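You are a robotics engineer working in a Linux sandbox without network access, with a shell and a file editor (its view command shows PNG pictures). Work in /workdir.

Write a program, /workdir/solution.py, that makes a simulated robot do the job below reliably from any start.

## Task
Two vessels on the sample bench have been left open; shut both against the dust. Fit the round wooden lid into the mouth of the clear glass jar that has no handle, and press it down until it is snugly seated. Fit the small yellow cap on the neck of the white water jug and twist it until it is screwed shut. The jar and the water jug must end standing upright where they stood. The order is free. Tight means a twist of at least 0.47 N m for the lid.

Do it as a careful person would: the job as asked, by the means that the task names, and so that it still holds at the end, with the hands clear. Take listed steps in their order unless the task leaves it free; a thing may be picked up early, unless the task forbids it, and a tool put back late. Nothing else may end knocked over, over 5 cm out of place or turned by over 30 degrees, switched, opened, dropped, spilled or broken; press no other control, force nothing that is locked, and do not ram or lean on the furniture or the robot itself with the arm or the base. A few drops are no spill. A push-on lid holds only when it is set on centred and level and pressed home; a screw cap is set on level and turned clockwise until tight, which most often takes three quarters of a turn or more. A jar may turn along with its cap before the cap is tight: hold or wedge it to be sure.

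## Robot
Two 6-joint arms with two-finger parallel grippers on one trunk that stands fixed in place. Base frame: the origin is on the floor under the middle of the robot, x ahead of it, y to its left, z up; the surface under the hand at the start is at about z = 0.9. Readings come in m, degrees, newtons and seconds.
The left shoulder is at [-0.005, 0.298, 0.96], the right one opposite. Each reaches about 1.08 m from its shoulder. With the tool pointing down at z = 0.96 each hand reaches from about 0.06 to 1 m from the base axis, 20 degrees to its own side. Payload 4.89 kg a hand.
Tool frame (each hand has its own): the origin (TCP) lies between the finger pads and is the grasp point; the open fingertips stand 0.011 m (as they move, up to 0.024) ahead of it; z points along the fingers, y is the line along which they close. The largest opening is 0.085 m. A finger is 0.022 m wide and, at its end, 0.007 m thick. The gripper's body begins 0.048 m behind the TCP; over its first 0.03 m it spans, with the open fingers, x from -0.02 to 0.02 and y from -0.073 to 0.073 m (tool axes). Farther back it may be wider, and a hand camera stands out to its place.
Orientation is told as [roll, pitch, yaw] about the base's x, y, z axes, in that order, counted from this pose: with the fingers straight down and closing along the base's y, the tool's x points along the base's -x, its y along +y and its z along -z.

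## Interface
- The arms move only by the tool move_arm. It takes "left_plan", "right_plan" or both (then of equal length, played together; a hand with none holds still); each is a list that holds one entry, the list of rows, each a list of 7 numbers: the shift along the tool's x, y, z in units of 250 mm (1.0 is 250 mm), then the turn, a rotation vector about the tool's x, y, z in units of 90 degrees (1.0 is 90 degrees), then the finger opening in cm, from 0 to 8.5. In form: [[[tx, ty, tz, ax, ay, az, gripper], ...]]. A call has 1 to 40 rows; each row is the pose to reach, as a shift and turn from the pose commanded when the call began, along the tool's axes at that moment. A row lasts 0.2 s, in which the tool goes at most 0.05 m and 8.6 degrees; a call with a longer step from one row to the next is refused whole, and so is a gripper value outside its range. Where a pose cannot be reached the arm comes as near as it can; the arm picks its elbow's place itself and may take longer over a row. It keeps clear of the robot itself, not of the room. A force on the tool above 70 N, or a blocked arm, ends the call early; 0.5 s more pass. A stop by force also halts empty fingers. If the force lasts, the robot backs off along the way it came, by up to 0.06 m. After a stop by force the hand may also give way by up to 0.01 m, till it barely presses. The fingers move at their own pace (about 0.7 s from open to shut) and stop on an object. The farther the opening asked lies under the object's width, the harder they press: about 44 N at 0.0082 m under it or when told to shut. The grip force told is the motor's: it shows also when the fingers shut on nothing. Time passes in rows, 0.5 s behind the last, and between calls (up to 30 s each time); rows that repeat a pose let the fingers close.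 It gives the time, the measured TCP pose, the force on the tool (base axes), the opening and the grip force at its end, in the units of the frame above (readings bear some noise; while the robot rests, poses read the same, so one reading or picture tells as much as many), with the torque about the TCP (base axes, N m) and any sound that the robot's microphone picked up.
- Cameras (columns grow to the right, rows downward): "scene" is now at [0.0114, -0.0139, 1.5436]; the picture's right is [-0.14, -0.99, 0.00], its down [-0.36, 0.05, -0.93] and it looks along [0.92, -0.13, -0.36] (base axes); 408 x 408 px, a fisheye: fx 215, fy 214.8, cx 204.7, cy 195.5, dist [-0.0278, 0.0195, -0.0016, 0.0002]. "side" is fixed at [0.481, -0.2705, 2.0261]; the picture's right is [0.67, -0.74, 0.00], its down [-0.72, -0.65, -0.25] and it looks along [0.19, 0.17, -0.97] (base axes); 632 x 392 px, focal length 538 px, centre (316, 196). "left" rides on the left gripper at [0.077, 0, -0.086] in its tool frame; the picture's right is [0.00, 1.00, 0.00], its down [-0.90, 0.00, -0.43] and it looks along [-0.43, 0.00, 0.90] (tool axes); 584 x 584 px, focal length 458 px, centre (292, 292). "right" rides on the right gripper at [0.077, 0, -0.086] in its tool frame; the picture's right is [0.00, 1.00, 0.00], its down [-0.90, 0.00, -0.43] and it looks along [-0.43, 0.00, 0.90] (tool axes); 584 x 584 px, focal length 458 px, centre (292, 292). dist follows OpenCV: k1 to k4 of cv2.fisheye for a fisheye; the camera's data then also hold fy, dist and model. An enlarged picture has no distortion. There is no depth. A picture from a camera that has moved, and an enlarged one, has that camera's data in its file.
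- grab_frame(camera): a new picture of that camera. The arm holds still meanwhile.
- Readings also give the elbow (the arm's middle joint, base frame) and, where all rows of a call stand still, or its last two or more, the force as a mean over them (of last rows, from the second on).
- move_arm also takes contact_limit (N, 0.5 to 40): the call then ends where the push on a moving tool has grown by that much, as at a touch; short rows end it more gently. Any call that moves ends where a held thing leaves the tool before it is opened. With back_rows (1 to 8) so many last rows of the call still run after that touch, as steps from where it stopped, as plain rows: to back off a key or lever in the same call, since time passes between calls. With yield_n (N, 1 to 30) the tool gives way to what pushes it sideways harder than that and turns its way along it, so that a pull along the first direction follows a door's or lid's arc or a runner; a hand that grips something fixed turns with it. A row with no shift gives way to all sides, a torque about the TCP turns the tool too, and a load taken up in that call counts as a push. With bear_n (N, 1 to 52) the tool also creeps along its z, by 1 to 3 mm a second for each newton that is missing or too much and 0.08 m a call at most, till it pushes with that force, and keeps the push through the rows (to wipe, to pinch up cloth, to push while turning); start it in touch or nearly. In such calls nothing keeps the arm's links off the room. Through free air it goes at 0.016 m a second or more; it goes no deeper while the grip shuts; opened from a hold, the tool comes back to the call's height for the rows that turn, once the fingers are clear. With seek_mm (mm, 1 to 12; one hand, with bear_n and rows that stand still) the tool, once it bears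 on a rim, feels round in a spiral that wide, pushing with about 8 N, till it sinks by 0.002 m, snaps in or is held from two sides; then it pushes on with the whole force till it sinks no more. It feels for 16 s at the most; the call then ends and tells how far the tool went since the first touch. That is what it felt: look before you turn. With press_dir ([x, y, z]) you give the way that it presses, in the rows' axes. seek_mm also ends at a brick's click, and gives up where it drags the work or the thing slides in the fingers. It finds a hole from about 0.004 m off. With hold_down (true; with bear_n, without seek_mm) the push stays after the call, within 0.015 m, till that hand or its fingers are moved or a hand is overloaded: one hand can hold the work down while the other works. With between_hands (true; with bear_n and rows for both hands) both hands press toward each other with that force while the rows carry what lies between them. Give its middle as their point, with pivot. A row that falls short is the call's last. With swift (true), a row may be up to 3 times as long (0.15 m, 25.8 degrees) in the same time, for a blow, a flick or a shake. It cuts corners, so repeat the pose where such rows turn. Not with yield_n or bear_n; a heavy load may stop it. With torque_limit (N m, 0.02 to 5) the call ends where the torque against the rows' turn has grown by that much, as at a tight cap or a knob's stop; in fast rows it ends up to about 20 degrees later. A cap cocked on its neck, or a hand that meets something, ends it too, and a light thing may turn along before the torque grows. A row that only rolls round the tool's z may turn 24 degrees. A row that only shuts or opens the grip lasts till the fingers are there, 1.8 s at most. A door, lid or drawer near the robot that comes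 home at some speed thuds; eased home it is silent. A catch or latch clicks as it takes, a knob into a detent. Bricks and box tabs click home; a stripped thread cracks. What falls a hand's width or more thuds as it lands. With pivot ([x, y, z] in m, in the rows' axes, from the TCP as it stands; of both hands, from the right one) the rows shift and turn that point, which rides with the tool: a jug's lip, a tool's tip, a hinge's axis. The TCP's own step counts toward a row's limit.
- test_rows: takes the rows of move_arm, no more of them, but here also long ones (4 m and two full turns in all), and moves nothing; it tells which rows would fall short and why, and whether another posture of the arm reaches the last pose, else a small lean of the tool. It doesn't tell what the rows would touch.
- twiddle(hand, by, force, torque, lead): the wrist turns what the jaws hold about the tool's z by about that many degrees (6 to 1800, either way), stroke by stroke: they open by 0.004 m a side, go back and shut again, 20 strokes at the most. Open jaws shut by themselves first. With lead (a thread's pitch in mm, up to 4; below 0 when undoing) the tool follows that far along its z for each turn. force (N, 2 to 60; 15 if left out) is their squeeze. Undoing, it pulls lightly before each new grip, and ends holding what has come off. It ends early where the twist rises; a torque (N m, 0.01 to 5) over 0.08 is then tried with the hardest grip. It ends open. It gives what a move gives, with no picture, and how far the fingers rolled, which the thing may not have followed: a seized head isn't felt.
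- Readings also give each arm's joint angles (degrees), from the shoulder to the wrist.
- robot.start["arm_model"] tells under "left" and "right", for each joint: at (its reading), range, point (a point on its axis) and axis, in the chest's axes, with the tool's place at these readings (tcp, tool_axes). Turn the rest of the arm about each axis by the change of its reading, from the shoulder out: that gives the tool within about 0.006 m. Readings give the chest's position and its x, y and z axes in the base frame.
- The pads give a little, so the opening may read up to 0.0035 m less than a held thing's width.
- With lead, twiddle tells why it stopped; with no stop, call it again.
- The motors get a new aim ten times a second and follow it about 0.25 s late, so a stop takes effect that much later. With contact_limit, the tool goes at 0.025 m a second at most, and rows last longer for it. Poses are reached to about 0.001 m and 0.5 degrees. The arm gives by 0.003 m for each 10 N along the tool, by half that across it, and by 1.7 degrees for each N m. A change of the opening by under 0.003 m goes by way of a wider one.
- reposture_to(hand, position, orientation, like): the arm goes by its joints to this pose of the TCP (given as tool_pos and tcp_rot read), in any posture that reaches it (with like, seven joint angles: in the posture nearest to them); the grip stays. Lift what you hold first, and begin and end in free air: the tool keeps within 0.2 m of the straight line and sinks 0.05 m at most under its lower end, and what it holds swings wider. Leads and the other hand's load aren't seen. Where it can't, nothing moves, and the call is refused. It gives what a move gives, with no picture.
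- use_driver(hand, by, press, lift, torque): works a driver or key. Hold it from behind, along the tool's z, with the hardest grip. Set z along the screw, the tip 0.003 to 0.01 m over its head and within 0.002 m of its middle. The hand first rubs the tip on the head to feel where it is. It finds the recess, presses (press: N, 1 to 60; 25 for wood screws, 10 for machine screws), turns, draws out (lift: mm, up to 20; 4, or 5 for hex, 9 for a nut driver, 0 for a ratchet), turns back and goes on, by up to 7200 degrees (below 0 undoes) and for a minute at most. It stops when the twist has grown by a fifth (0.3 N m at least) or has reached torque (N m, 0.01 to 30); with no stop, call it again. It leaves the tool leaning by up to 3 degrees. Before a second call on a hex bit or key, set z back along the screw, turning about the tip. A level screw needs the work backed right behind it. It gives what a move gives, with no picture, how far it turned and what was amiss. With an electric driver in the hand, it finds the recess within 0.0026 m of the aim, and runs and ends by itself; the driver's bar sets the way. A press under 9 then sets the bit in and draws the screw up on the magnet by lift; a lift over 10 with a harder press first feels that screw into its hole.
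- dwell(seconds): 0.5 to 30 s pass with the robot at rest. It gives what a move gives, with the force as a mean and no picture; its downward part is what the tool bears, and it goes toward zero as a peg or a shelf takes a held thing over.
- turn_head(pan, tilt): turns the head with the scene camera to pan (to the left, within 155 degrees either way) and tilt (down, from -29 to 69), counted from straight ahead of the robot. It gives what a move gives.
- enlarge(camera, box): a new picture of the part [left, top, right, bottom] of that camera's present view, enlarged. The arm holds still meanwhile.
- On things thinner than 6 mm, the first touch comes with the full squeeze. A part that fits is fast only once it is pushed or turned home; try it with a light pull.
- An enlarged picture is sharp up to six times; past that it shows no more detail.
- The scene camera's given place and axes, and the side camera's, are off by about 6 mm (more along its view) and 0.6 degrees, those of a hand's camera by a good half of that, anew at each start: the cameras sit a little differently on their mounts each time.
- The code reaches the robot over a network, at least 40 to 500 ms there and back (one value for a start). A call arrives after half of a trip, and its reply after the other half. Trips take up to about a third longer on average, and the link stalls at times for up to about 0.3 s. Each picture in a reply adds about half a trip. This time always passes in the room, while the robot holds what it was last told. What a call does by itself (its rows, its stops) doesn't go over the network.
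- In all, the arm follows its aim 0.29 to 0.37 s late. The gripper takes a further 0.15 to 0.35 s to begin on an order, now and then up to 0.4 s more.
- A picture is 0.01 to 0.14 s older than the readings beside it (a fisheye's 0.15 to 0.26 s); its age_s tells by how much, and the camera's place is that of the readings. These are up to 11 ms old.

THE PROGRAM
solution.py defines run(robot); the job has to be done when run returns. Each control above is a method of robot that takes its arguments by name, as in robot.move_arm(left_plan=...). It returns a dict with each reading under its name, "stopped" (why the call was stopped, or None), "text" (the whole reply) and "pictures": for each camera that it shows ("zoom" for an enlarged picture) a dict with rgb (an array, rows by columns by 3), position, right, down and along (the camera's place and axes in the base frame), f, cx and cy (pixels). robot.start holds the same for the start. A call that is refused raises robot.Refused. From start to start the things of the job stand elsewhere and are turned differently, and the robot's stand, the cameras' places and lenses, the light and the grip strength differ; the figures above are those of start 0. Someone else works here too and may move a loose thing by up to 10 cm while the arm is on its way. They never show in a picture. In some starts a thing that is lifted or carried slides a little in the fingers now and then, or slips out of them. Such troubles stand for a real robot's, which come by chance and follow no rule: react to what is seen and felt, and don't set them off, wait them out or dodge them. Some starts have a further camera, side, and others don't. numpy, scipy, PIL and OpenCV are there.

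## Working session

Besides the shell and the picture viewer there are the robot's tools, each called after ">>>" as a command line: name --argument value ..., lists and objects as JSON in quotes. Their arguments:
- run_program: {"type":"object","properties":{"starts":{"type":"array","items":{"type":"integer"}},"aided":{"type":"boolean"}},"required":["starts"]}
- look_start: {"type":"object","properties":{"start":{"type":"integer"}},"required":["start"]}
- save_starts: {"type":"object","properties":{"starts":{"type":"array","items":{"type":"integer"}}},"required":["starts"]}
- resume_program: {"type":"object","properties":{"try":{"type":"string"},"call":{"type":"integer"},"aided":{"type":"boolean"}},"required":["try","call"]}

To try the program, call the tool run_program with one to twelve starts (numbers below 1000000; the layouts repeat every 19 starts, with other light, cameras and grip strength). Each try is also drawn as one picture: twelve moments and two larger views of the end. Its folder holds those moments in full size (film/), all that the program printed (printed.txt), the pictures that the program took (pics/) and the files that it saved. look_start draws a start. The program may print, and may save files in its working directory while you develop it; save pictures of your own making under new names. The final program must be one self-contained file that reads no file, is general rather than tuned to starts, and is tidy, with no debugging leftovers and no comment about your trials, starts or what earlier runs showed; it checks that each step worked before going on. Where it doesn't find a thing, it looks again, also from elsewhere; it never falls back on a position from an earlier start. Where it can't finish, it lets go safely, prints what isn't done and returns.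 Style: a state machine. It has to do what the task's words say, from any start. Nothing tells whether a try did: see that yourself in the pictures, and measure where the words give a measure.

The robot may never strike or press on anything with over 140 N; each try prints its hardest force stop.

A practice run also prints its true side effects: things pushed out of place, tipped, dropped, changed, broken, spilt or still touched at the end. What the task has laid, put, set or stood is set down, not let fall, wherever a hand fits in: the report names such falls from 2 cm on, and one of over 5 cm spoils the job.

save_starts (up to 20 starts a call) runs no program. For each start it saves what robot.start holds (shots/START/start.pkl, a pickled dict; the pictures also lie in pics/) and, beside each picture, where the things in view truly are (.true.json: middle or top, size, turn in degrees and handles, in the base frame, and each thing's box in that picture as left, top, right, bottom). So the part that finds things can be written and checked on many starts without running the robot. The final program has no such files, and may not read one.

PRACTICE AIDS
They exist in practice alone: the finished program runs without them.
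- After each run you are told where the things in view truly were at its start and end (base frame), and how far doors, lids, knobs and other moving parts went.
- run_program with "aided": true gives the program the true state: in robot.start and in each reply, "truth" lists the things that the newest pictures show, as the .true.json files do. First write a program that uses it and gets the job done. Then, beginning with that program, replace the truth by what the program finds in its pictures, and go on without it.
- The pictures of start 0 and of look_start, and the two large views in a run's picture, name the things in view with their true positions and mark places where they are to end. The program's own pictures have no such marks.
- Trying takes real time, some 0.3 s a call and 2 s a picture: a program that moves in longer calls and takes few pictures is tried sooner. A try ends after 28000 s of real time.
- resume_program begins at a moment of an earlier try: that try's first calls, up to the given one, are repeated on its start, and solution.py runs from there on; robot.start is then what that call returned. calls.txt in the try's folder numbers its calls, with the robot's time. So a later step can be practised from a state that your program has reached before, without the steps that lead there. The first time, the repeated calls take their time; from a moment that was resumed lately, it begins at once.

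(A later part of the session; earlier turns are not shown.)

```bash
cd /workdir && cut -c1-260 runs/017_start0/log.txt | sed -n 1,200p
```

```text
== survey #0
  #1 t2 L [0.4211, 0.1401, 1.2705] [0.1, -7.8, 0.0] F[-0.7, 0.8, -0.5] T[0.02, -0.07, 0.0] w0.0855 g0.1 R [0.5403, -0.2212, 1.2806] [-0.1, -13.7, 0.0] F[-0.4, -0.2, 1.1] T[0.03, 0.0, 0.01] w0.0855 g0.1 
  #2 look left jar [0.599, 0.01, 0.982] y109.0 t0 jug [0.853, -0.358, 0.999] y-86.0 t0 cap [0.54, -0.2, 0.911] y90.0 t0 lid [0.58, 0.16, 0.913] y90.0 t0
  #3 look right jar [0.599, 0.01, 0.982] y109.0 t0 jug [0.853, -0.358, 0.999] y-86.0 t0 cap [0.54, -0.2, 0.911] y90.0 t0 lid [0.58, 0.16, 0.913] y90.0 t0
  #4 t5 L [0.5398, 0.1494, 1.2705] [-0.1, 19.9, 55.1] F[0.5, 0.5, 0.3] T[0.0, 0.0, 0.01] w0.0855 g0.1 R [0.5709, -0.22, 1.2798] [0.1, 15.0, -55.0] F[0.4, 0.4, 0.3] T[0.01, 0.02, 0.0] w0.0855 g0.0 
  #5 look left jar [0.599, 0.01, 0.982] y109.0 t0 jug [0.853, -0.358, 0.999] y-86.0 t0 lid [0.58, 0.16, 0.913] y90.0 t0 cap [0.54, -0.2, 0.911] y90.0 t0
  #6 look right jar [0.599, 0.01, 0.982] y109.0 t0 jug [0.853, -0.358, 0.999] y-86.0 t0 lid [0.58, 0.16, 0.913] y90.0 t0 cap [0.54, -0.2, 0.911] y90.0 t0
  #7 t10 L [0.5294, 0.2801, 1.2705] [0.1, -0.1, -75.2] F[0.3, -0.3, -0.5] T[-0.01, -0.01, -0.01] w0.0855 g0.1 R [0.5995, -0.3098, 1.2697] [-0.1, -0.2, 75.1] F[-0.3, 0.7, -0.2] T[0.0, -0.06, -0.03] w0.0855 g0.0 
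  #8 look left jar [0.599, 0.01, 0.982] y109.0 t0 jug [0.853, -0.358, 0.999] y-86.0 t0 cap [0.54, -0.2, 0.911] y90.0 t0 lid [0.58, 0.16, 0.913] y90.0 t0
  #9 look right jar [0.599, 0.01, 0.982] y109.0 t0 jug [0.853, -0.358, 0.999] y-86.0 t0 cap [0.54, -0.2, 0.911] y90.0 t0 lid [0.58, 0.16, 0.913] y90.0 t0
   search shade 0.900 [0.5994 0.0093] 0.71
   search shade 0.900 [ 0.617 -0.407] 0.71
   search lid_colour 0.908 [0.58 0.16] 0.66
   search yellow 0.900 [ 0.54   -0.2007] 0.52
  #10 t24 L [0.3596, 0.3605, 1.2377] [-0.3, 0.1, -0.1] F[0.0, -0.1, 0.6] T[-0.01, 0.01, 0.02] w0.0855 g0.0 
  #11 t28 R [0.7948, -0.3241, 1.2442] [0.2, -10.2, -24.1] F[-0.5, 0.4, 0.0] T[0.03, 0.02, -0.01] w0.0855 g0.1 
  #12 look right jar [0.599, 0.01, 0.982] y109.0 t0 jug [0.853, -0.358, 0.999] y-86.0 t0 cap [0.54, -0.2, 0.911] y90.0 t0 lid [0.58, 0.16, 0.913] y90.0 t0
  #13 t31 R [0.7977, -0.364, 1.2435] [-0.2, -9.9, 35.8] F[-0.3, 0.7, 0.4] T[0.02, -0.03, 0.01] w0.0855 g0.1 
  #14 look right jar [0.599, 0.01, 0.982] y109.0 t0 jug [0.853, -0.358, 0.999] y-86.0 t0 lid [0.58, 0.16, 0.913] y90.0 t0 cap [0.54, -0.2, 0.911] y90.0 t0
   search hollow 1.086 [ 0.8527 -0.3577] 0.79
== reach_for_lid #14
  #15 t37 L [0.6135, 0.1917, 1.1604] [-0.1, -10.6, -151.2] F[-0.5, 0.1, 0.6] T[-0.01, 0.01, 0.01] w0.0505 g0.1 R [0.5433, 0.0931, 1.1607] [-0.2, -11.6, 13.2] F[-0.2, -0.4, -0.3] T[0.0, -0.01, -0.02] w0.0503 g0.0 
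  #16 t38 L [0.6452, 0.171, 1.1519] [-0.1, -12.0, -170.0] F[0.2, -0.7, -0.3] T[0.0, 0.02, -0.01] w0.0505 g0.1 R [0.5123, 0.1488, 1.1484] [0.0, -12.0, 10.0] F[-0.7, 0.3, 0.1] T[0.01, 0.03, 0.02] w0.0503 g0.1 
  #17 look left jar [0.599, 0.01, 0.982] y109.0 t0 jug [0.853, -0.358, 0.999] y-86.0 t0 lid [0.58, 0.16, 0.913] y90.0 t0 cap [0.54, -0.2, 0.911] y90.0 t0
  #18 look right jar [0.599, 0.01, 0.982] y109.0 t0 jug [0.853, -0.358, 0.999] y-86.0 t0 lid [0.58, 0.16, 0.913] y90.0 t0 cap [0.54, -0.2, 0.911] y90.0 t0
   search lid_colour 0.908 [0.58   0.1593] 0.70
   spot lid moved 0.9 err [ 0. -1.]
== grasp_lid #18
  #19 t45 L [0.6468, 0.1676, 0.9948] [-0.1, -12.1, -169.9] F[0.2, 0.8, 0.7] T[0.02, -0.01, 0.03] w0.0505 g0.1 R [0.5171, 0.1467, 0.992] [0.1, -12.0, 10.1] F[-0.9, 1.2, -0.7] T[-0.04, 0.03, 0.0] w0.0503 g0.1 
  #20 look left jar [0.599, 0.01, 0.982] y109.0 t0 jug [0.853, -0.358, 0.999] y-86.0 t0 lid [0.58, 0.16, 0.913] y90.0 t0 cap [0.54, -0.2, 0.911] y90.0 t0
  #21 look right jar [0.599, 0.01, 0.982] y109.0 t0 jug [0.853, -0.358, 0.999] y-86.0 t0 lid [0.58, 0.16, 0.913] y90.0 t0 cap [0.54, -0.2, 0.911] y90.0 t0
   search lid_colour 0.908 [0.58   0.1587] 0.44
   spot lid moved 0.1 err [-0.1 -1. ]
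  #22 t48 L [0.6455, 0.1707, 0.9545] [-0.1, -12.0, -169.9] F[0.1, 0.5, 0.0] T[0.01, -0.02, -0.02] w0.0505 g0.2 R [0.5175, 0.1476, 0.9544] [0.1, -12.0, 10.1] F[0.4, -0.3, 0.2] T[0.01, 0.01, -0.01] w0.0503 g0.1 
  #23 t50 L [0.6451, 0.1718, 0.9352] [-0.1, -12.0, -169.9] F[-0.5, 0.4, 0.2] T[-0.01, 0.0, 0.02] w0.0505 g0.2 R [0.5137, 0.1475, 0.9395] [0.1, -12.0, 10.1] F[-0.3, -0.7, 0.2] T[-0.01, 0.01, -0.03] w0.0503 g0.0 
  #24 t52 L [0.6352, 0.1703, 0.9366] [0.0, -11.7, -169.9] F[5.5, 0.0, 0.1] T[-0.02, -0.1, -0.03] w0.0505 g0.7 R [0.5228, 0.1494, 0.9367] [0.2, -11.7, 10.4] F[-5.3, 1.1, 0.4] T[0.03, 0.09, 0.16] w0.0503 g0.9 
  #25 t54 L [0.635, 0.1708, 0.9366] [0.0, -11.5, -169.9] F[8.3, 0.6, -1.1] T[0.03, -0.14, -0.03] w0.0507 g1.3 R [0.5229, 0.1503, 0.9369] [0.1, -11.6, 10.4] F[-8.0, 0.0, 0.7] T[0.04, 0.11, 0.23] w0.0503 g1.5 
== carry_lid #25
  #26 t59 L [0.6341, 0.1709, 1.1415] [0.2, -11.5, -170.2] F[9.1, 2.8, -0.1] T[0.01, -0.21, -0.05] w0.0507 g2.0 R [0.5225, 0.1506, 1.1418] [0.0, -11.6, 10.2] F[-9.8, -1.7, 0.3] T[-0.04, 0.15, 0.05] w0.0507 g2.2 
== hover_lid #26
  #27 t64 L [0.6549, 0.022, 1.1406] [0.1, -11.5, -170.2] F[9.9, 0.9, -1.4] T[0.03, -0.17, -0.1] w0.0507 g2.3 R [0.5431, 0.0023, 1.1427] [-0.1, -11.5, 10.1] F[-9.9, -2.7, -0.3] T[-0.05, 0.14, 0.05] w0.0507 g2.6 
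  #28 look left jar [0.599, 0.01, 0.982] y109.0 t0 jug [0.853, -0.358, 0.999] y-86.0 t0 lid [0.599, 0.012, 1.118] y88.0 t1 cap [0.54, -0.2, 0.911] y90.0 t0
  #29 look right jar [0.599, 0.01, 0.982] y109.0 t0 jug [0.853, -0.358, 0.999] y-86.0 t0 lid [0.599, 0.012, 1.118] y88.0 t1 cap [0.54, -0.2, 0.911] y90.0 t0
   search shade 0.900 [0.6    0.0093] 0.76
   spot jar moved 0.7 err [ 1.  -0.2]
  #30 t66 L [0.6548, 0.0219, 1.1125] [0.2, -11.6, -170.2] F[8.7, 1.6, -0.6] T[0.02, -0.14, -0.09] w0.0507 g1.8 R [0.5431, 0.0021, 1.1144] [0.0, -11.6, 10.1] F[-7.1, -2.5, -0.1] T[0.0, 0.11, 0.04] w0.0507 g2.3 
  #31 look left jar [0.542, 0.081, 0.982] y108.0 t0 jug [0.853, -0.358, 0.999] y-86.0 t0 lid [0.599, 0.012, 1.09] y88.0 t1 cap [0.54, -0.2, 0.911] y90.0 t0
  #32 look right jar [0.542, 0.081, 0.982] y108.0 t0 jug [0.853, -0.358, 0.999] y-86.0 t0 lid [0.599, 0.012, 1.09] y88.0 t1 cap [0.54, -0.2, 0.911] y90.0 t0
   search shade 0.900 [0.5413 0.08  ] 0.71
   spot jar moved 90.9 err [ 0.9 -0.5]
  #33 t68 L [0.654, 0.0227, 1.1417] [0.2, -11.5, -170.0] F[9.6, 0.7, -1.2] T[0.04, -0.16, 0.06] w0.0507 g1.8 R [0.5421, 0.002, 1.1432] [0.0, -11.6, 10.3] F[-9.5, 0.0, -0.9] T[-0.04, 0.14, 0.11] w0.0507 g1.9 
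== hover_lid #33
  #34 t72 L [0.5977, 0.0926, 1.1411] [0.2, -11.5, -170.2] F[10.9, 2.0, -0.2] T[-0.04, -0.12, -0.02] w0.0507 g2.2 R [0.4857, 0.0727, 1.1435] [0.0, -11.5, 10.0] F[-11.1, -1.1, 0.4] T[-0.04, 0.19, 0.02] w0.0507 g2.2 
  #35 look left jar [0.542, 0.081, 0.982] y108.0 t0 jug [0.853, -0.358, 0.999] y-86.0 t0 lid [0.541, 0.083, 1.118] y88.0 t1 cap [0.54, -0.2, 0.911] y90.0 t0
  #36 look right jar [0.542, 0.081, 0.982] y108.0 t0 jug [0.853, -0.358, 0.999] y-86.0 t0 lid [0.541, 0.083, 1.119] y88.0 t1 cap [0.54, -0.2, 0.911] y90.0 t0
   search shade 0.900 [0.547 0.082] 0.76
   spot jar moved 1.8 err [2.4 0.4]
  #37 t74 L [0.5986, 0.0931, 1.1127] [0.2, -11.4, -170.0] F[12.4, 0.5, 0.6] T[0.04, -0.22, 0.06] w0.0507 g2.0 R [0.4872, 0.0725, 1.1145] [0.0, -11.5, 10.2] F[-11.2, -1.3, 0.6] T[-0.02, 0.15, 0.09] w0.0507 g2.6 
  #38 look left jar [0.542, 0.081, 0.982] y108.0 t0 jug [0.853, -0.358, 0.999] y-86.0 t0 lid [0.543, 0.083, 1.09] y89.0 t1 cap [0.54, -0.2, 0.911] y90.0 t0
  #39 look right jar [0.542, 0.081, 0.982] y108.0 t0 jug [0.853, -0.358, 0.999] y-86.0 t0 lid [0.543, 0.083, 1.09] y89.0 t1 cap [0.54, -0.2, 0.911] y90.0 t0
   search shade 0.900 [0.546  0.0807] 0.78
   spot jar moved 0.5 err [1.9 0.3]
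== seat_lid #39
  #40 t76 L [0.5986, 0.0925, 1.1054] [0.2, -11.5, -170.0] F[10.2, 0.4, -0.6] T[0.01, -0.16, 0.0] w0.0507 g1.7 R [0.487, 0.0723, 1.1079] [0.0, -11.5, 10.2] F[-10.1, -0.6, -0.1] T[0.01, 0.18, 0.08] w0.0507 g2.3 
  #41 t79 L [0.5989, 0.0926, 1.091] [0.2, -11.4, -170.1] F[4.0, 0.4, 0.1] T[-0.02, -0.08, 0.04] w0.0505 g0.7 R [0.4868, 0.0724, 1.0923] [0.0, -11.5, 10.0] F[-5.1, -1.7, 0.1] T[-0.02, 0.06, 0.0] w0.0503 g0.5 ['stopped in row 12 (right hand): the force on the to
  #42 t81 L [0.597, 0.0916, 1.0915] [0.1, -11.8, -170.1] F[-0.7, -0.1, 0.1] T[-0.02, 0.02, 0.01] w0.0855 g0.1 R [0.4898, 0.0728, 1.0925] [-0.1, -12.0, 10.0] F[-1.0, -0.3, -0.9] T[-0.04, -0.01, 0.0] w0.0853 g0.0 
  #43 t82 L [0.5964, 0.0908, 1.1694] [0.1, -11.8, -170.1] F[-0.3, 0.3, 0.2] T[0.0, -0.03, -0.03] w0.0855 g0.0 R [0.4909, 0.0735, 1.17] [-0.1, -12.0, 10.0] F[0.8, -0.7, 0.4] T[-0.02, 0.04, 0.01] w0.0853 g0.0 
== check_lid #43
  #44 look left jar [0.542, 0.081, 0.982] y108.0 t0 jug [0.853, -0.358, 0.999] y-86.0 t0 lid [0.543, 0.081, 1.068] y93.0 t0 cap [0.54, -0.2, 0.911] y90.0 t0
  #45 look right jar [0.542, 0.081, 0.982] y108.0 t0 jug [0.853, -0.358, 0.999] y-86.0 t0 lid [0.543, 0.081, 1.068] y93.0 t0 cap [0.54, -0.2, 0.911] y90.0 t0
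   search lid_colour 1.064 [0.543  0.0807] 0.79
== press_lid #45
  #46 t85 R [0.355, -0.3588, 1.2426] [0.1, -0.3, -0.1] F[0.4, 0.0, -0.2] T[0.0, -0.02, 0.0] w0.0853 g0.1 
  #47 t90 L [0.5433, 0.0822, 1.1709] [0.0, 0.1, -34.8] F[-0.6, -0.3, -0.7] T[0.02, 0.0, -0.03] w0.0 g34.7 
  #48 look left jar [0.542, 0.081, 0.982] y108.0 t0 jug [0.853, -0.358, 0.999] y-86.0 t0 lid [0.543, 0.081, 1.068] y93.0 t0 cap [0.54, -0.2, 0.911] y90.0 t0
   search lid_colour 1.064 [0.5427 0.082 ] 0.90
   spot jar moved 1.6 err [0.4 1. ]
  #49 t93 L [0.5433, 0.0812, 1.1191] [-0.1, 0.1, -34.7] F[0.7, 0.4, 0.1] T[-0.01, 0.0, -0.05] w0.0 g35.0 
  #50 t96 L [0.5446, 0.0815, 1.1047] [-0.1, 0.1, -35.2] F[0.5, -0.5, 0.8] T[-0.01, 0.01, -0.02] w0.0 g34.7 ['heard: snap', 'stopped in row 13 (left hand): the force on the tool changed by as much as was asked; the commanded pose now l']
   #50 heard: snap
  #51 t98 L [0.5446, 0.0815, 1.1046] [0.0, -0.1, -35.3] F[-2.2, 0.5, 17.2] T[0.06, 0.09, 0.0] w0.0 g34.5 
  #52 t100 L [0.5444, 0.0814, 1.1045] [0.3, -0.3, -35.2] F[0.2, 3.6, 35.4] T[0.2, 0.19, -0.01] w0.0 g34.3 
  #53 t101 L [0.5444, 0.0815, 1.1045] [0.2, -0.4, -35.2] F[-0.1, 1.8, 36.2] T[0.16, 0.17, -0.02] w0.0 g34.5 
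  #54 t103 L [0.5439, 0.082, 1.1049] [0.0, -0.3, -35.2] F[2.2, -2.6, 12.2] T[-0.03, 0.02, 0.03] w0.0 g33.9 
  #55 t105 L [0.5431, 0.0822, 1.105] [-0.1, 0.1, -35.2] F[-0.2, -0.1, 0.3] T[0.01, 0.01, -0.02] w0.0 g34.6 
  #56 t106 L [0.5431, 0.0822, 1.169] [-0.1, 0.1, -35.2] F[0.7, 0.1, -0.4] T[-0.01, 0.0, -0.02] w0.0 g35.3 
== reach_for_cap #56
  #57 t108 L [0.3597, 0.3587, 1.241] [-0.2, -0.1, 0.0] F[-0.4, 0.3, -0.6] T[0.0, 0.01, -0.01] w0.0848 g0.0 
  #58 t110 R [0.5451, -0.1984, 1.193] [-0.3, 10.5, 24.4] F[0.2, -0.9, -0.1] T[-0.01, 0.0, -0.03] w0.0853 g0.0 
  #59 look right jar [0.542, 0.081, 0.982] y108.0 t0 jug [0.853, -0.358, 0.999] y-86.0 t0 cap [0.54, -0.2, 0.911] y90.0 t0 lid [0.543, 0.081, 1.068] y93.0 t0
   search yellow 0.900 [ 0.54   -0.2007] 0.80
   spot cap moved 0.3 err [-0.2 -0.9]
== grasp_cap #59
  #60 t112 R [0.536, -0.2014, 1.1701] [-0.1, -20.0, 20.0] F[0.3, 0.2, 0.0] T[0.02, 0.01, 0.01] w0.0645 g0.1 
  #61 t121 R [0.5359, -0.2, 0.979] [-0.1, -20.0, 20.0] F[-0.1, -0.3, 0.0] T[-0.01, 0.02, -0.01] w0.0645 g0.0 
  #62 look right jar [0.542, 0.081, 0.982] y108.0 t0 jug [0.853, -0.358, 0.999] y-86.0 t0 cap [0.54, -0.2, 0.911] y90.0 t0 lid [0.543, 0.081, 1.068] y93.0 t0
   search yellow 0.900 [ 0.5393 -0.202 ] 0.51
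   spot cap moved 0.7 err [-0.8 -1.3]
  #63 t123 R [0.5346, -0.2023, 0.9527] [-0.1, -20.1, 20.0] F[0.7, 0.1, -0.1] T[0.02, 0.0, -0.03] w0.0645 g0.0 
  #64 t125 R [0.5353, -0.2035, 0.926] [-0.1, -20.1, 20.0] F[0.3, -1.3, -0.1] T[-0.04, 0.0, -0.03] w0.0645 g0.1 
  #65 t127 R [0.5353, -0.2035, 0.9259] [-0.1, -20.1, 20.0] F[0.4, 1.0, -0.3] T[-0.01, -0.01, 0.01] w0.0477 g43.7 
  #66 t130 R [0.5376, -0.2024, 1.1706] [0.0, -19.8, 19.9] F[1.1, 0.2, -0.5] T[-0.01, -0.01, 0.0] w0.0 g31.8 ['heard: thud', 'stopped in row 9 (right hand): the held thing left the tool; the commanded pose is now the measured one']
   #66 heard: thud
   #66 stopped in row 9 (right hand): the held thing left the tool; the commanded pose is now the measured one
== hover_cap #66
  #67 t134 R [0.8473, -0.3576, 1.1698] [-0.1, -19.9, 4.0] F[0.2, -0.4, 0.5] T[0.01, 0.0, 0.01] w0.0 g31.7 

TROUBLE the cap is not in the fingers
== let_go #67
  #68 t136 R [0.8483, -0.3588, 1.1687] [-0.1, -19.9, 4.0] F[0.0, -0.9, 0.4] T[-0.01, -0.02, -0.01] w0.0707 g0.1 
== survey #68
  #69 t139 L [0.419, 0.1385, 1.2698] [0.0, -7.8, 0.0] F[-0.5, 0.4, -1.1] T[0.0, -0.03, 0.0] w0.0848 g0.0 R [0.5418, -0.2241, 1.2828] [0.2, -14.1, 0.1] F[1.1, -0.3, 0.7] T[0.01, -0.06, -0.03] w0.0851 g0.1 
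  #70 look left jar [0.542, 0.081, 0.982] y108.0 t0 jug [0.853, -0.358, 0.999] y-86.0 t0 lid [0.543, 0.081, 1.068] y93.0 t0 cap [0.488, -0.178, 0.911] y-136.0 t180
  #71 look right jar [0.542, 0.081, 0.982] y108.0 t0 jug [0.853, -0.358, 0.999] y-86.0 t0 lid [0.543, 0.081, 1.068] y93.0 t0 cap [0.488, -0.178, 0.911] y-136.0 t180
  #72 t143 L [0.5406, 0.1492, 1.2714] [-0.1, 19.9, 54.8] F[-0.1, -0.3, 0.2] T[0.0, -0.01, 0.01] w0.0848 g0.1 R [0.5699, -0.2186, 1.2784] [0.0, 14.9, -55.1] F[-1.0, -0.1, -0.5] T[-0.03, 0.0, -0.03] w0.0851 g0.1 
  #73 look left jar [0.542, 0.081, 0.982] y108.0 t0 jug [0.853, -0.358, 0.999] y-86.0 t0 lid [0.543, 0.081, 1.068] y93.0 t0 cap [0.488, -0.178, 0.911] y-136.0 t180
  #74 look right jar [0.542, 0.081, 0.982] y108.0 t0 jug [0.853, -0.358, 0.999] y-86.0 t0 lid [0.543, 0.081, 1.068] y93.0 t0 cap [0.488, -0.178, 0.911] y-136.0 t180
  #75 t148 L [0.5307, 0.2803, 1.2706] [0.1, 0.2, -74.9] F[0.5, 0.4, 0.3] T[0.01, -0.01, 0.0] w0.0848 g0.1 R [0.5991, -0.3098, 1.2689] [0.1, 0.1, 75.1] F[0.1, -0.1, 0.7] T[0.01, 0.01, -0.01] w0.0851 g0.1 
  #76 look left jar [0.542, 0.081, 0.982] y108.0 t0 jug [0.853, -0.358, 0.999] y-86.0 t0 lid [0.543, 0.081, 1.068] y93.0 t0 cap [0.488, -0.178, 0.911] y-136.0 t180
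  #77 look right jar [0.542, 0.081, 0.982] y108.0 t0 jug [0.853, -0.358, 0.999] y-86.0 t0 lid [0.543, 0.081, 1.068] y93.0 t0 cap [0.488, -0.178, 0.911] y-136.0 t180
   search shade 0.900 [0.5407 0.0824] 0.45
   search shade 0.900 [ 0.6177 -0.4077] 0.66
   search lid_colour 0.908 [ 0.4637 -0.1851] 0.10
   search yellow 0.900 [ 0.4877 -0.1787] 0.35
  #78 t156 L [0.5028, 0.3489, 1.248] [0.0, 10.0, -9.1] F[0.6, -0.4, 0.4] T[0.04, -0.01, 0.0] w0.0848 g0.0 R [0.5019, -0.0993, 1.2464] [-0.1, 9.8, 35.8] F[-0.1, -0.1, -0.6] T[0.0, 0.01, 0.01] w0.0851 g0.2 
  #79 look left jar [0.542, 0.081, 0.982] y108.0 t0 jug [0.853, -0.358, 0.999] y-86.0 t0 lid [0.543, 0.081, 1.068] y93.0 t0 cap [0.488, -0.178, 0.911] y-136.0 t180
  #80 look right jar [0.542, 0.081, 0.982] y108.0 t0 jug [0.853, -0.358, 0.999] y-86.0 t0 lid [0.543, 0.081, 1.068] y93.0 t0 cap [0.488, -0.178, 0.911] y-136.0 t180
   search shade 0.900 [0.5407 0.0814] 0.49
   search shade 0.900 [ 0.6177 -0.4077] 0.61
   search lid_colour 0.908 [ 0.4637 -0.1864] 0.09
   search yellow 0.900 [ 0.4877 -0.1793] 0.42
  #81 t165 L [0.3601, 0.3602, 1.2396] [0.0, 0.0, -0.1] F[0.4, 0.2, -0.2] T[0.0, 0.04, 0.01] w0.0848 g0.0 
  #82 t169 R [0.795, -0.3249, 1.2453] [0.0, -10.0, -24.0] F[0.4, 0.4, -0.5] T[0.02, -0.03, -0.04] w0.0851 g0.0 
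  #83 look right jar [0.542, 0.081, 0.982] y108.0 t0 jug [0.853, -0.358, 0.999] y-86.0 t0 lid [0.543, 0.081, 1.068] y93.0 t0
  #84 t171 R [0.7993, -0.3605, 1.2413] [-0.1, -10.1, 36.1] F[0.0, 0.0, 0.3] T[0.02, -0.01, -0.01] w0.0851 g0.1 
  #85 look right jar [0.542, 0.081, 0.982] y108.0 t0 jug [0.853, -0.358, 0.999] y-86.0 t0 lid [0.543, 0.081, 1.068] y93.0 t0
   search hollow 1.086 [ 0.853  -0.3573] 0.79
== reach_for_cap #85
  #86 t173 L [0.3602, 0.3598, 1.2401] [0.1, 0.1, -0.1] F[0.2, 0.0, 0.3] T[-0.04, 0.02, 0.03] w0.0848 g0.1 
  #87 t175 R [0.4979, -0.1735, 1.1886] [0.2, 10.0, 29.6] F[0.3, -0.2, 0.5] T[-0.01, 0.03, -0.01] w0.0851 g0.0 
  #88 look right jar [0.542, 0.081, 0.982] y108.0 t0 jug [0.853, -0.358, 0.999] y-86.0 t0 cap [0.488, -0.178, 0.911] y-136.0 t180 lid [0.543, 0.081, 1.068] y93.0 t0
   search yellow 0.900 [ 0.4877 -0.1787] 0.87
   spot cap moved 0.2 err [-0.3 -0.9]
== grasp_cap #88
  #89 t177 R [0.4846, -0.1799, 1.1718] [0.0, -19.9, 20.0] F[-0.5, -0.2, -0.2] T[0.04, -0.03, -0.01] w0.0646 g0.1 
  #90 t186 R [0.4835, -0.1769, 0.9774] [0.0, -19.9, 20.0] F[-0.1, -0.3, 0.2] T[0.0, 0.01, 0.0] w0.0646 g0.1 
  #91 look right jar [0.542, 0.081, 0.982] y108.0 t0 jug [0.853, -0.358, 0.999] y-86.0 t0 cap [0.488, -0.178, 0.911] y-136.0 t180 lid [0.543, 0.081, 1.068] y93.0 t0
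   search yellow 0.900 [ 0.4893 -0.1787] 0.58
   spot cap moved 1.2 err [ 0.8 -0.9]
  #92 t188 R [0.4845, -0.1794, 0.9535] [0.0, -19.9, 20.0] F[0.4, 0.7, 0.2] T[0.04, 0.02, 0.0] w0.0646 g0.1 
  #93 t190 R [0.4831, -0.1816, 0.9259] [0.0, -19.9, 20.0] F[-0.1, 0.3, 0.3] T[0.01, 0.03, 0.03] w0.0646 g0.1 
  #94 t192 R [0.483, -0.1816, 0.926] [0.0, -19.9, 20.0] F[-0.8, 0.1, 0.0] T[0.0, 0.02, -0.02] w0.0469 g43.1 
  #95 t194 R [0.4831, -0.1801, 1.1708] [0.0, -19.8, 20.0] F[0.1, 0.0, -0.4] T[-0.01, 0.01, -0.02] w0.0469 g43.3 
== hover_cap #95
  #96 t197 R [0.8468, -0.361, 1.1676] [-0.1, -20.3, 3.8] F[-0.6, 0.5, 0.3] T[0.0, -0.02, 0.0] w0.0464 g42.6 
  #97 look right jar [0.542, 0.081, 0.982] y108.0 t0 jug [0.853, -0.358, 0.999] y-86.0 t0 cap [0.852, -0.361, 1.153] y-151.0 t177 lid [0.543, 0.081, 1.068] y93.0 t0
   search hollow 1.086 [ 0.8534 -0.3587] 0.89
   spot jug moved 0.6 err [ 0.1 -1.3]
  #98 t199 R [0.8456, -0.3593, 1.1482] [0.1, -20.3, -10.9] F[-0.7, -0.7, -0.1] T[-0.01, -0.02, 0.01] w0.0464 g43.4 
  #99 look right jar [0.542, 0.081, 0.982] y108.0 t0 jug [0.853, -0.358, 0.999] y-86.0 t0 cap [0.85, -0.36, 1.135] y-165.0 t177 lid [0.543, 0.081, 1.068] y93.0 t0
   search hollow 1.086 [ 0.8516 -0.36  ] 0.88
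   spot jug moved 0.6 err [-0.5 -1.3]
  #100 t202 R [0.8487, -0.3659, 1.1436] [0.0, -20.0, 58.8] F[-0.3, 1.0, 0.7] T[-0.01, 0.03, 0.02] w0.0468 g43.4 
  #101 look right jar [0.542, 0.081, 0.982] y108.0 t0 jug [0.853, -0.358, 0.999] y-86.0 t0 cap [0.851, -0.363, 1.132] y-95.0 t172 lid [0.543, 0.081, 1.068] y93.0 t0
   search hollow 1.086 [ 0.8526 -0.3587] 0.86
   spot jug moved 1.2 err [ 0.7 -1.2]
== set_cap #101
  #102 t203 R [0.8508, -0.3663, 1.1308] [0.1, -20.1, 58.7] F[-0.5, -0.1, 0.6] T[0.0, -0.02, -0.01] w0.0468 g43.4 
  #103 t205 R [0.8496, -0.365, 1.1236] [0.0, -20.0, 58.7] F[-0.1, -0.1, 0.5] T[-0.02, 0.03, 0.02] w0.0468 g43.8 ['stopped in row 8 (right hand): the force on the tool changed by as much as was asked; the commanded pose now l']

TROUBLE the cap did not go over the jug's neck
== let_go #103
  #104 t207 R [0.8488, -0.366, 1.1486] [0.1, -20.0, 58.7] F[0.0, 0.5, -0.4] T[0.02, 0.04, 0.03] w0.0468 g43.3 
  #105 t212 R [0.6346, -0.2577, 1.1498] [-0.1, -19.9, 36.3] F[0.7, -0.5, 1.1] T[0.01, -0.03, 0.04] w0.0468 g44.3 
  #106 t216 R [0.4835, -0.1846, 1.1526] [0.2, -20.1, 20.4] F[0.2, 0.1, 0.2] T[0.01, -0.03, 0.0] w0.0468 g43.6 
  #107 t225 R [0.4828, -0.1805, 0.9369] [0.2, -20.0, 19.9] F[-0.9, 0.5, -0.1] T[-0.02, -0.03, 0.01] w0.0468 g43.8 
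  #108 t228 R [0.4825, -0.1819, 0.9265] [-0.3, -19.8, 20.1] F[0.0, 0.4, 0.2] T[-0.04, 0.03, -0.02] w0.0468 g43.4 
  #109 t229 R [0.4826, -0.182, 0.9264] [-0.3, -19.8, 20.1] F[-0.6, -0.7, -0.8] T[0.02, 0.01, 0.0] w0.0706 g0.1 
  #110 t232 R [0.4832, -0.1835, 1.1701] [-0.3, -19.8, 20.1] F[-0.6, 0.7, 0.0] T[0.04, 0.01, 0.03] w0.0706 g0.1 
== survey #110
  #111 t234 L [0.4166, 0.138, 1.2687] [0.2, -8.0, -0.2] F[-0.2, 0.0, -0.4] T[0.02, 0.02, -0.01] w0.0848 g0.1 R [0.5411, -0.2202, 1.2807] [0.2, -13.9, -0.1] F[0.0, -0.2, -0.4] T[0.02, -0.02, -0.01] w0.0853 g0.1 
  #112 look left jar [0.542, 0.081, 0.982] y108.0 t0 jug [0.853, -0.358, 0.999] y-86.0 t0 lid [0.543, 0.081, 1.068] y93.0 t0 cap [0.486, -0.18, 0.911] y-134.0 t180
  #113 look right jar [0.542, 0.081, 0.982] y108.0 t0 jug [0.853, -0.358, 0.999] y-86.0 t0 lid [0.543, 0.081, 1.068] y93.0 t0 cap [0.486, -0.18, 0.911] y-134.0 t180
  #114 t237 L [0.5419, 0.1519, 1.2715] [0.0, 20.1, 55.0] F[-0.1, 1.3, -0.3] T[-0.02, 0.0, -0.01] w0.0848 g0.0 R [0.5709, -0.2203, 1.2805] [-0.1, 14.8, -54.7] F[0.0, -0.5, 0.0] T[0.01, 0.0, 0.02] w0.0853 g0.0 
  #115 look left jar [0.542, 0.081, 0.982] y108.0 t0 jug [0.853, -0.358, 0.999] y-86.0 t0 lid [0.543, 0.081, 1.068] y93.0 t0 cap [0.486, -0.18, 0.911] y-134.0 t180
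  #116 look right jar [0.542, 0.081, 0.982] y108.0 t0 jug [0.853, -0.358, 0.999] y-86.0 t0 lid [0.543, 0.081, 1.068] y93.0 t0 cap [0.486, -0.18, 0.911] y-134.0 t180
  #117 t242 L [0.5306, 0.2809, 1.2693] [-0.3, 0.0, -75.1] F[-0.7, -1.1, -0.4] T[0.0, 0.0, -0.03] w0.0848 g0.0 R [0.5997, -0.3093, 1.2694] [0.2, 0.0, 75.1] F[0.0, -0.1, -0.2] T[0.0, 0.0, -0.02] w0.0853 g0.0 
  #118 look left jar [0.542, 0.081, 0.982] y108.0 t0 jug [0.853, -0.358, 0.999] y-86.0 t0 lid [0.543, 0.081, 1.068] y93.0 t0 cap [0.486, -0.18, 0.911] y-134.0 t180
  #119 look right jar [0.542, 0.081, 0.982] y108.0 t0 jug [0.853, -0.358, 0.999] y-86.0 t0 lid [0.543, 0.081, 1.068] y93.0 t0 cap [0.486, -0.18, 0.911] y-134.0 t180
   search shade 0.900 [0.5413 0.083 ] 0.49
   search shade 0.900 [ 0.617 -0.407] 0.68
   search lid_colour 0.908 [ 0.461 -0.184] 0.10
   search yellow 0.900 [ 0.4857 -0.1807] 0.37
  #120 t251 L [0.5014, 0.3496, 1.2475] [0.1, 9.9, -8.9] F[-0.2, 0.0, -0.5] T[-0.02, 0.01, 0.0] w0.0848 g0.0 R [0.5002, -0.0992, 1.2472] [-0.1, 10.0, 35.8] F[0.4, 0.2, -0.4] T[-0.02, -0.01, 0.02] w0.0853 g0.1 
  #121 look left jar [0.542, 0.081, 0.982] y108.0 t0 jug [0.853, -0.358, 0.999] y-86.0 t0 lid [0.543, 0.081, 1.068] y93.0 t0 cap [0.486, -0.18, 0.911] y-134.0 t180
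  #122 look right jar [0.542, 0.081, 0.982] y108.0 t0 jug [0.853, -0.358, 0.999] y-86.0 t0 lid [0.543, 0.081, 1.068] y93.0 t0 cap [0.486, -0.18, 0.911] y-134.0 t180
   search shade 0.900 [0.5407 0.0814] 0.50
   search shade 0.900 [ 0.617 -0.407] 0.63
   search lid_colour 0.908 [ 0.461  -0.1847] 0.10
   search yellow 0.900 [ 0.4863 -0.1813] 0.43
```

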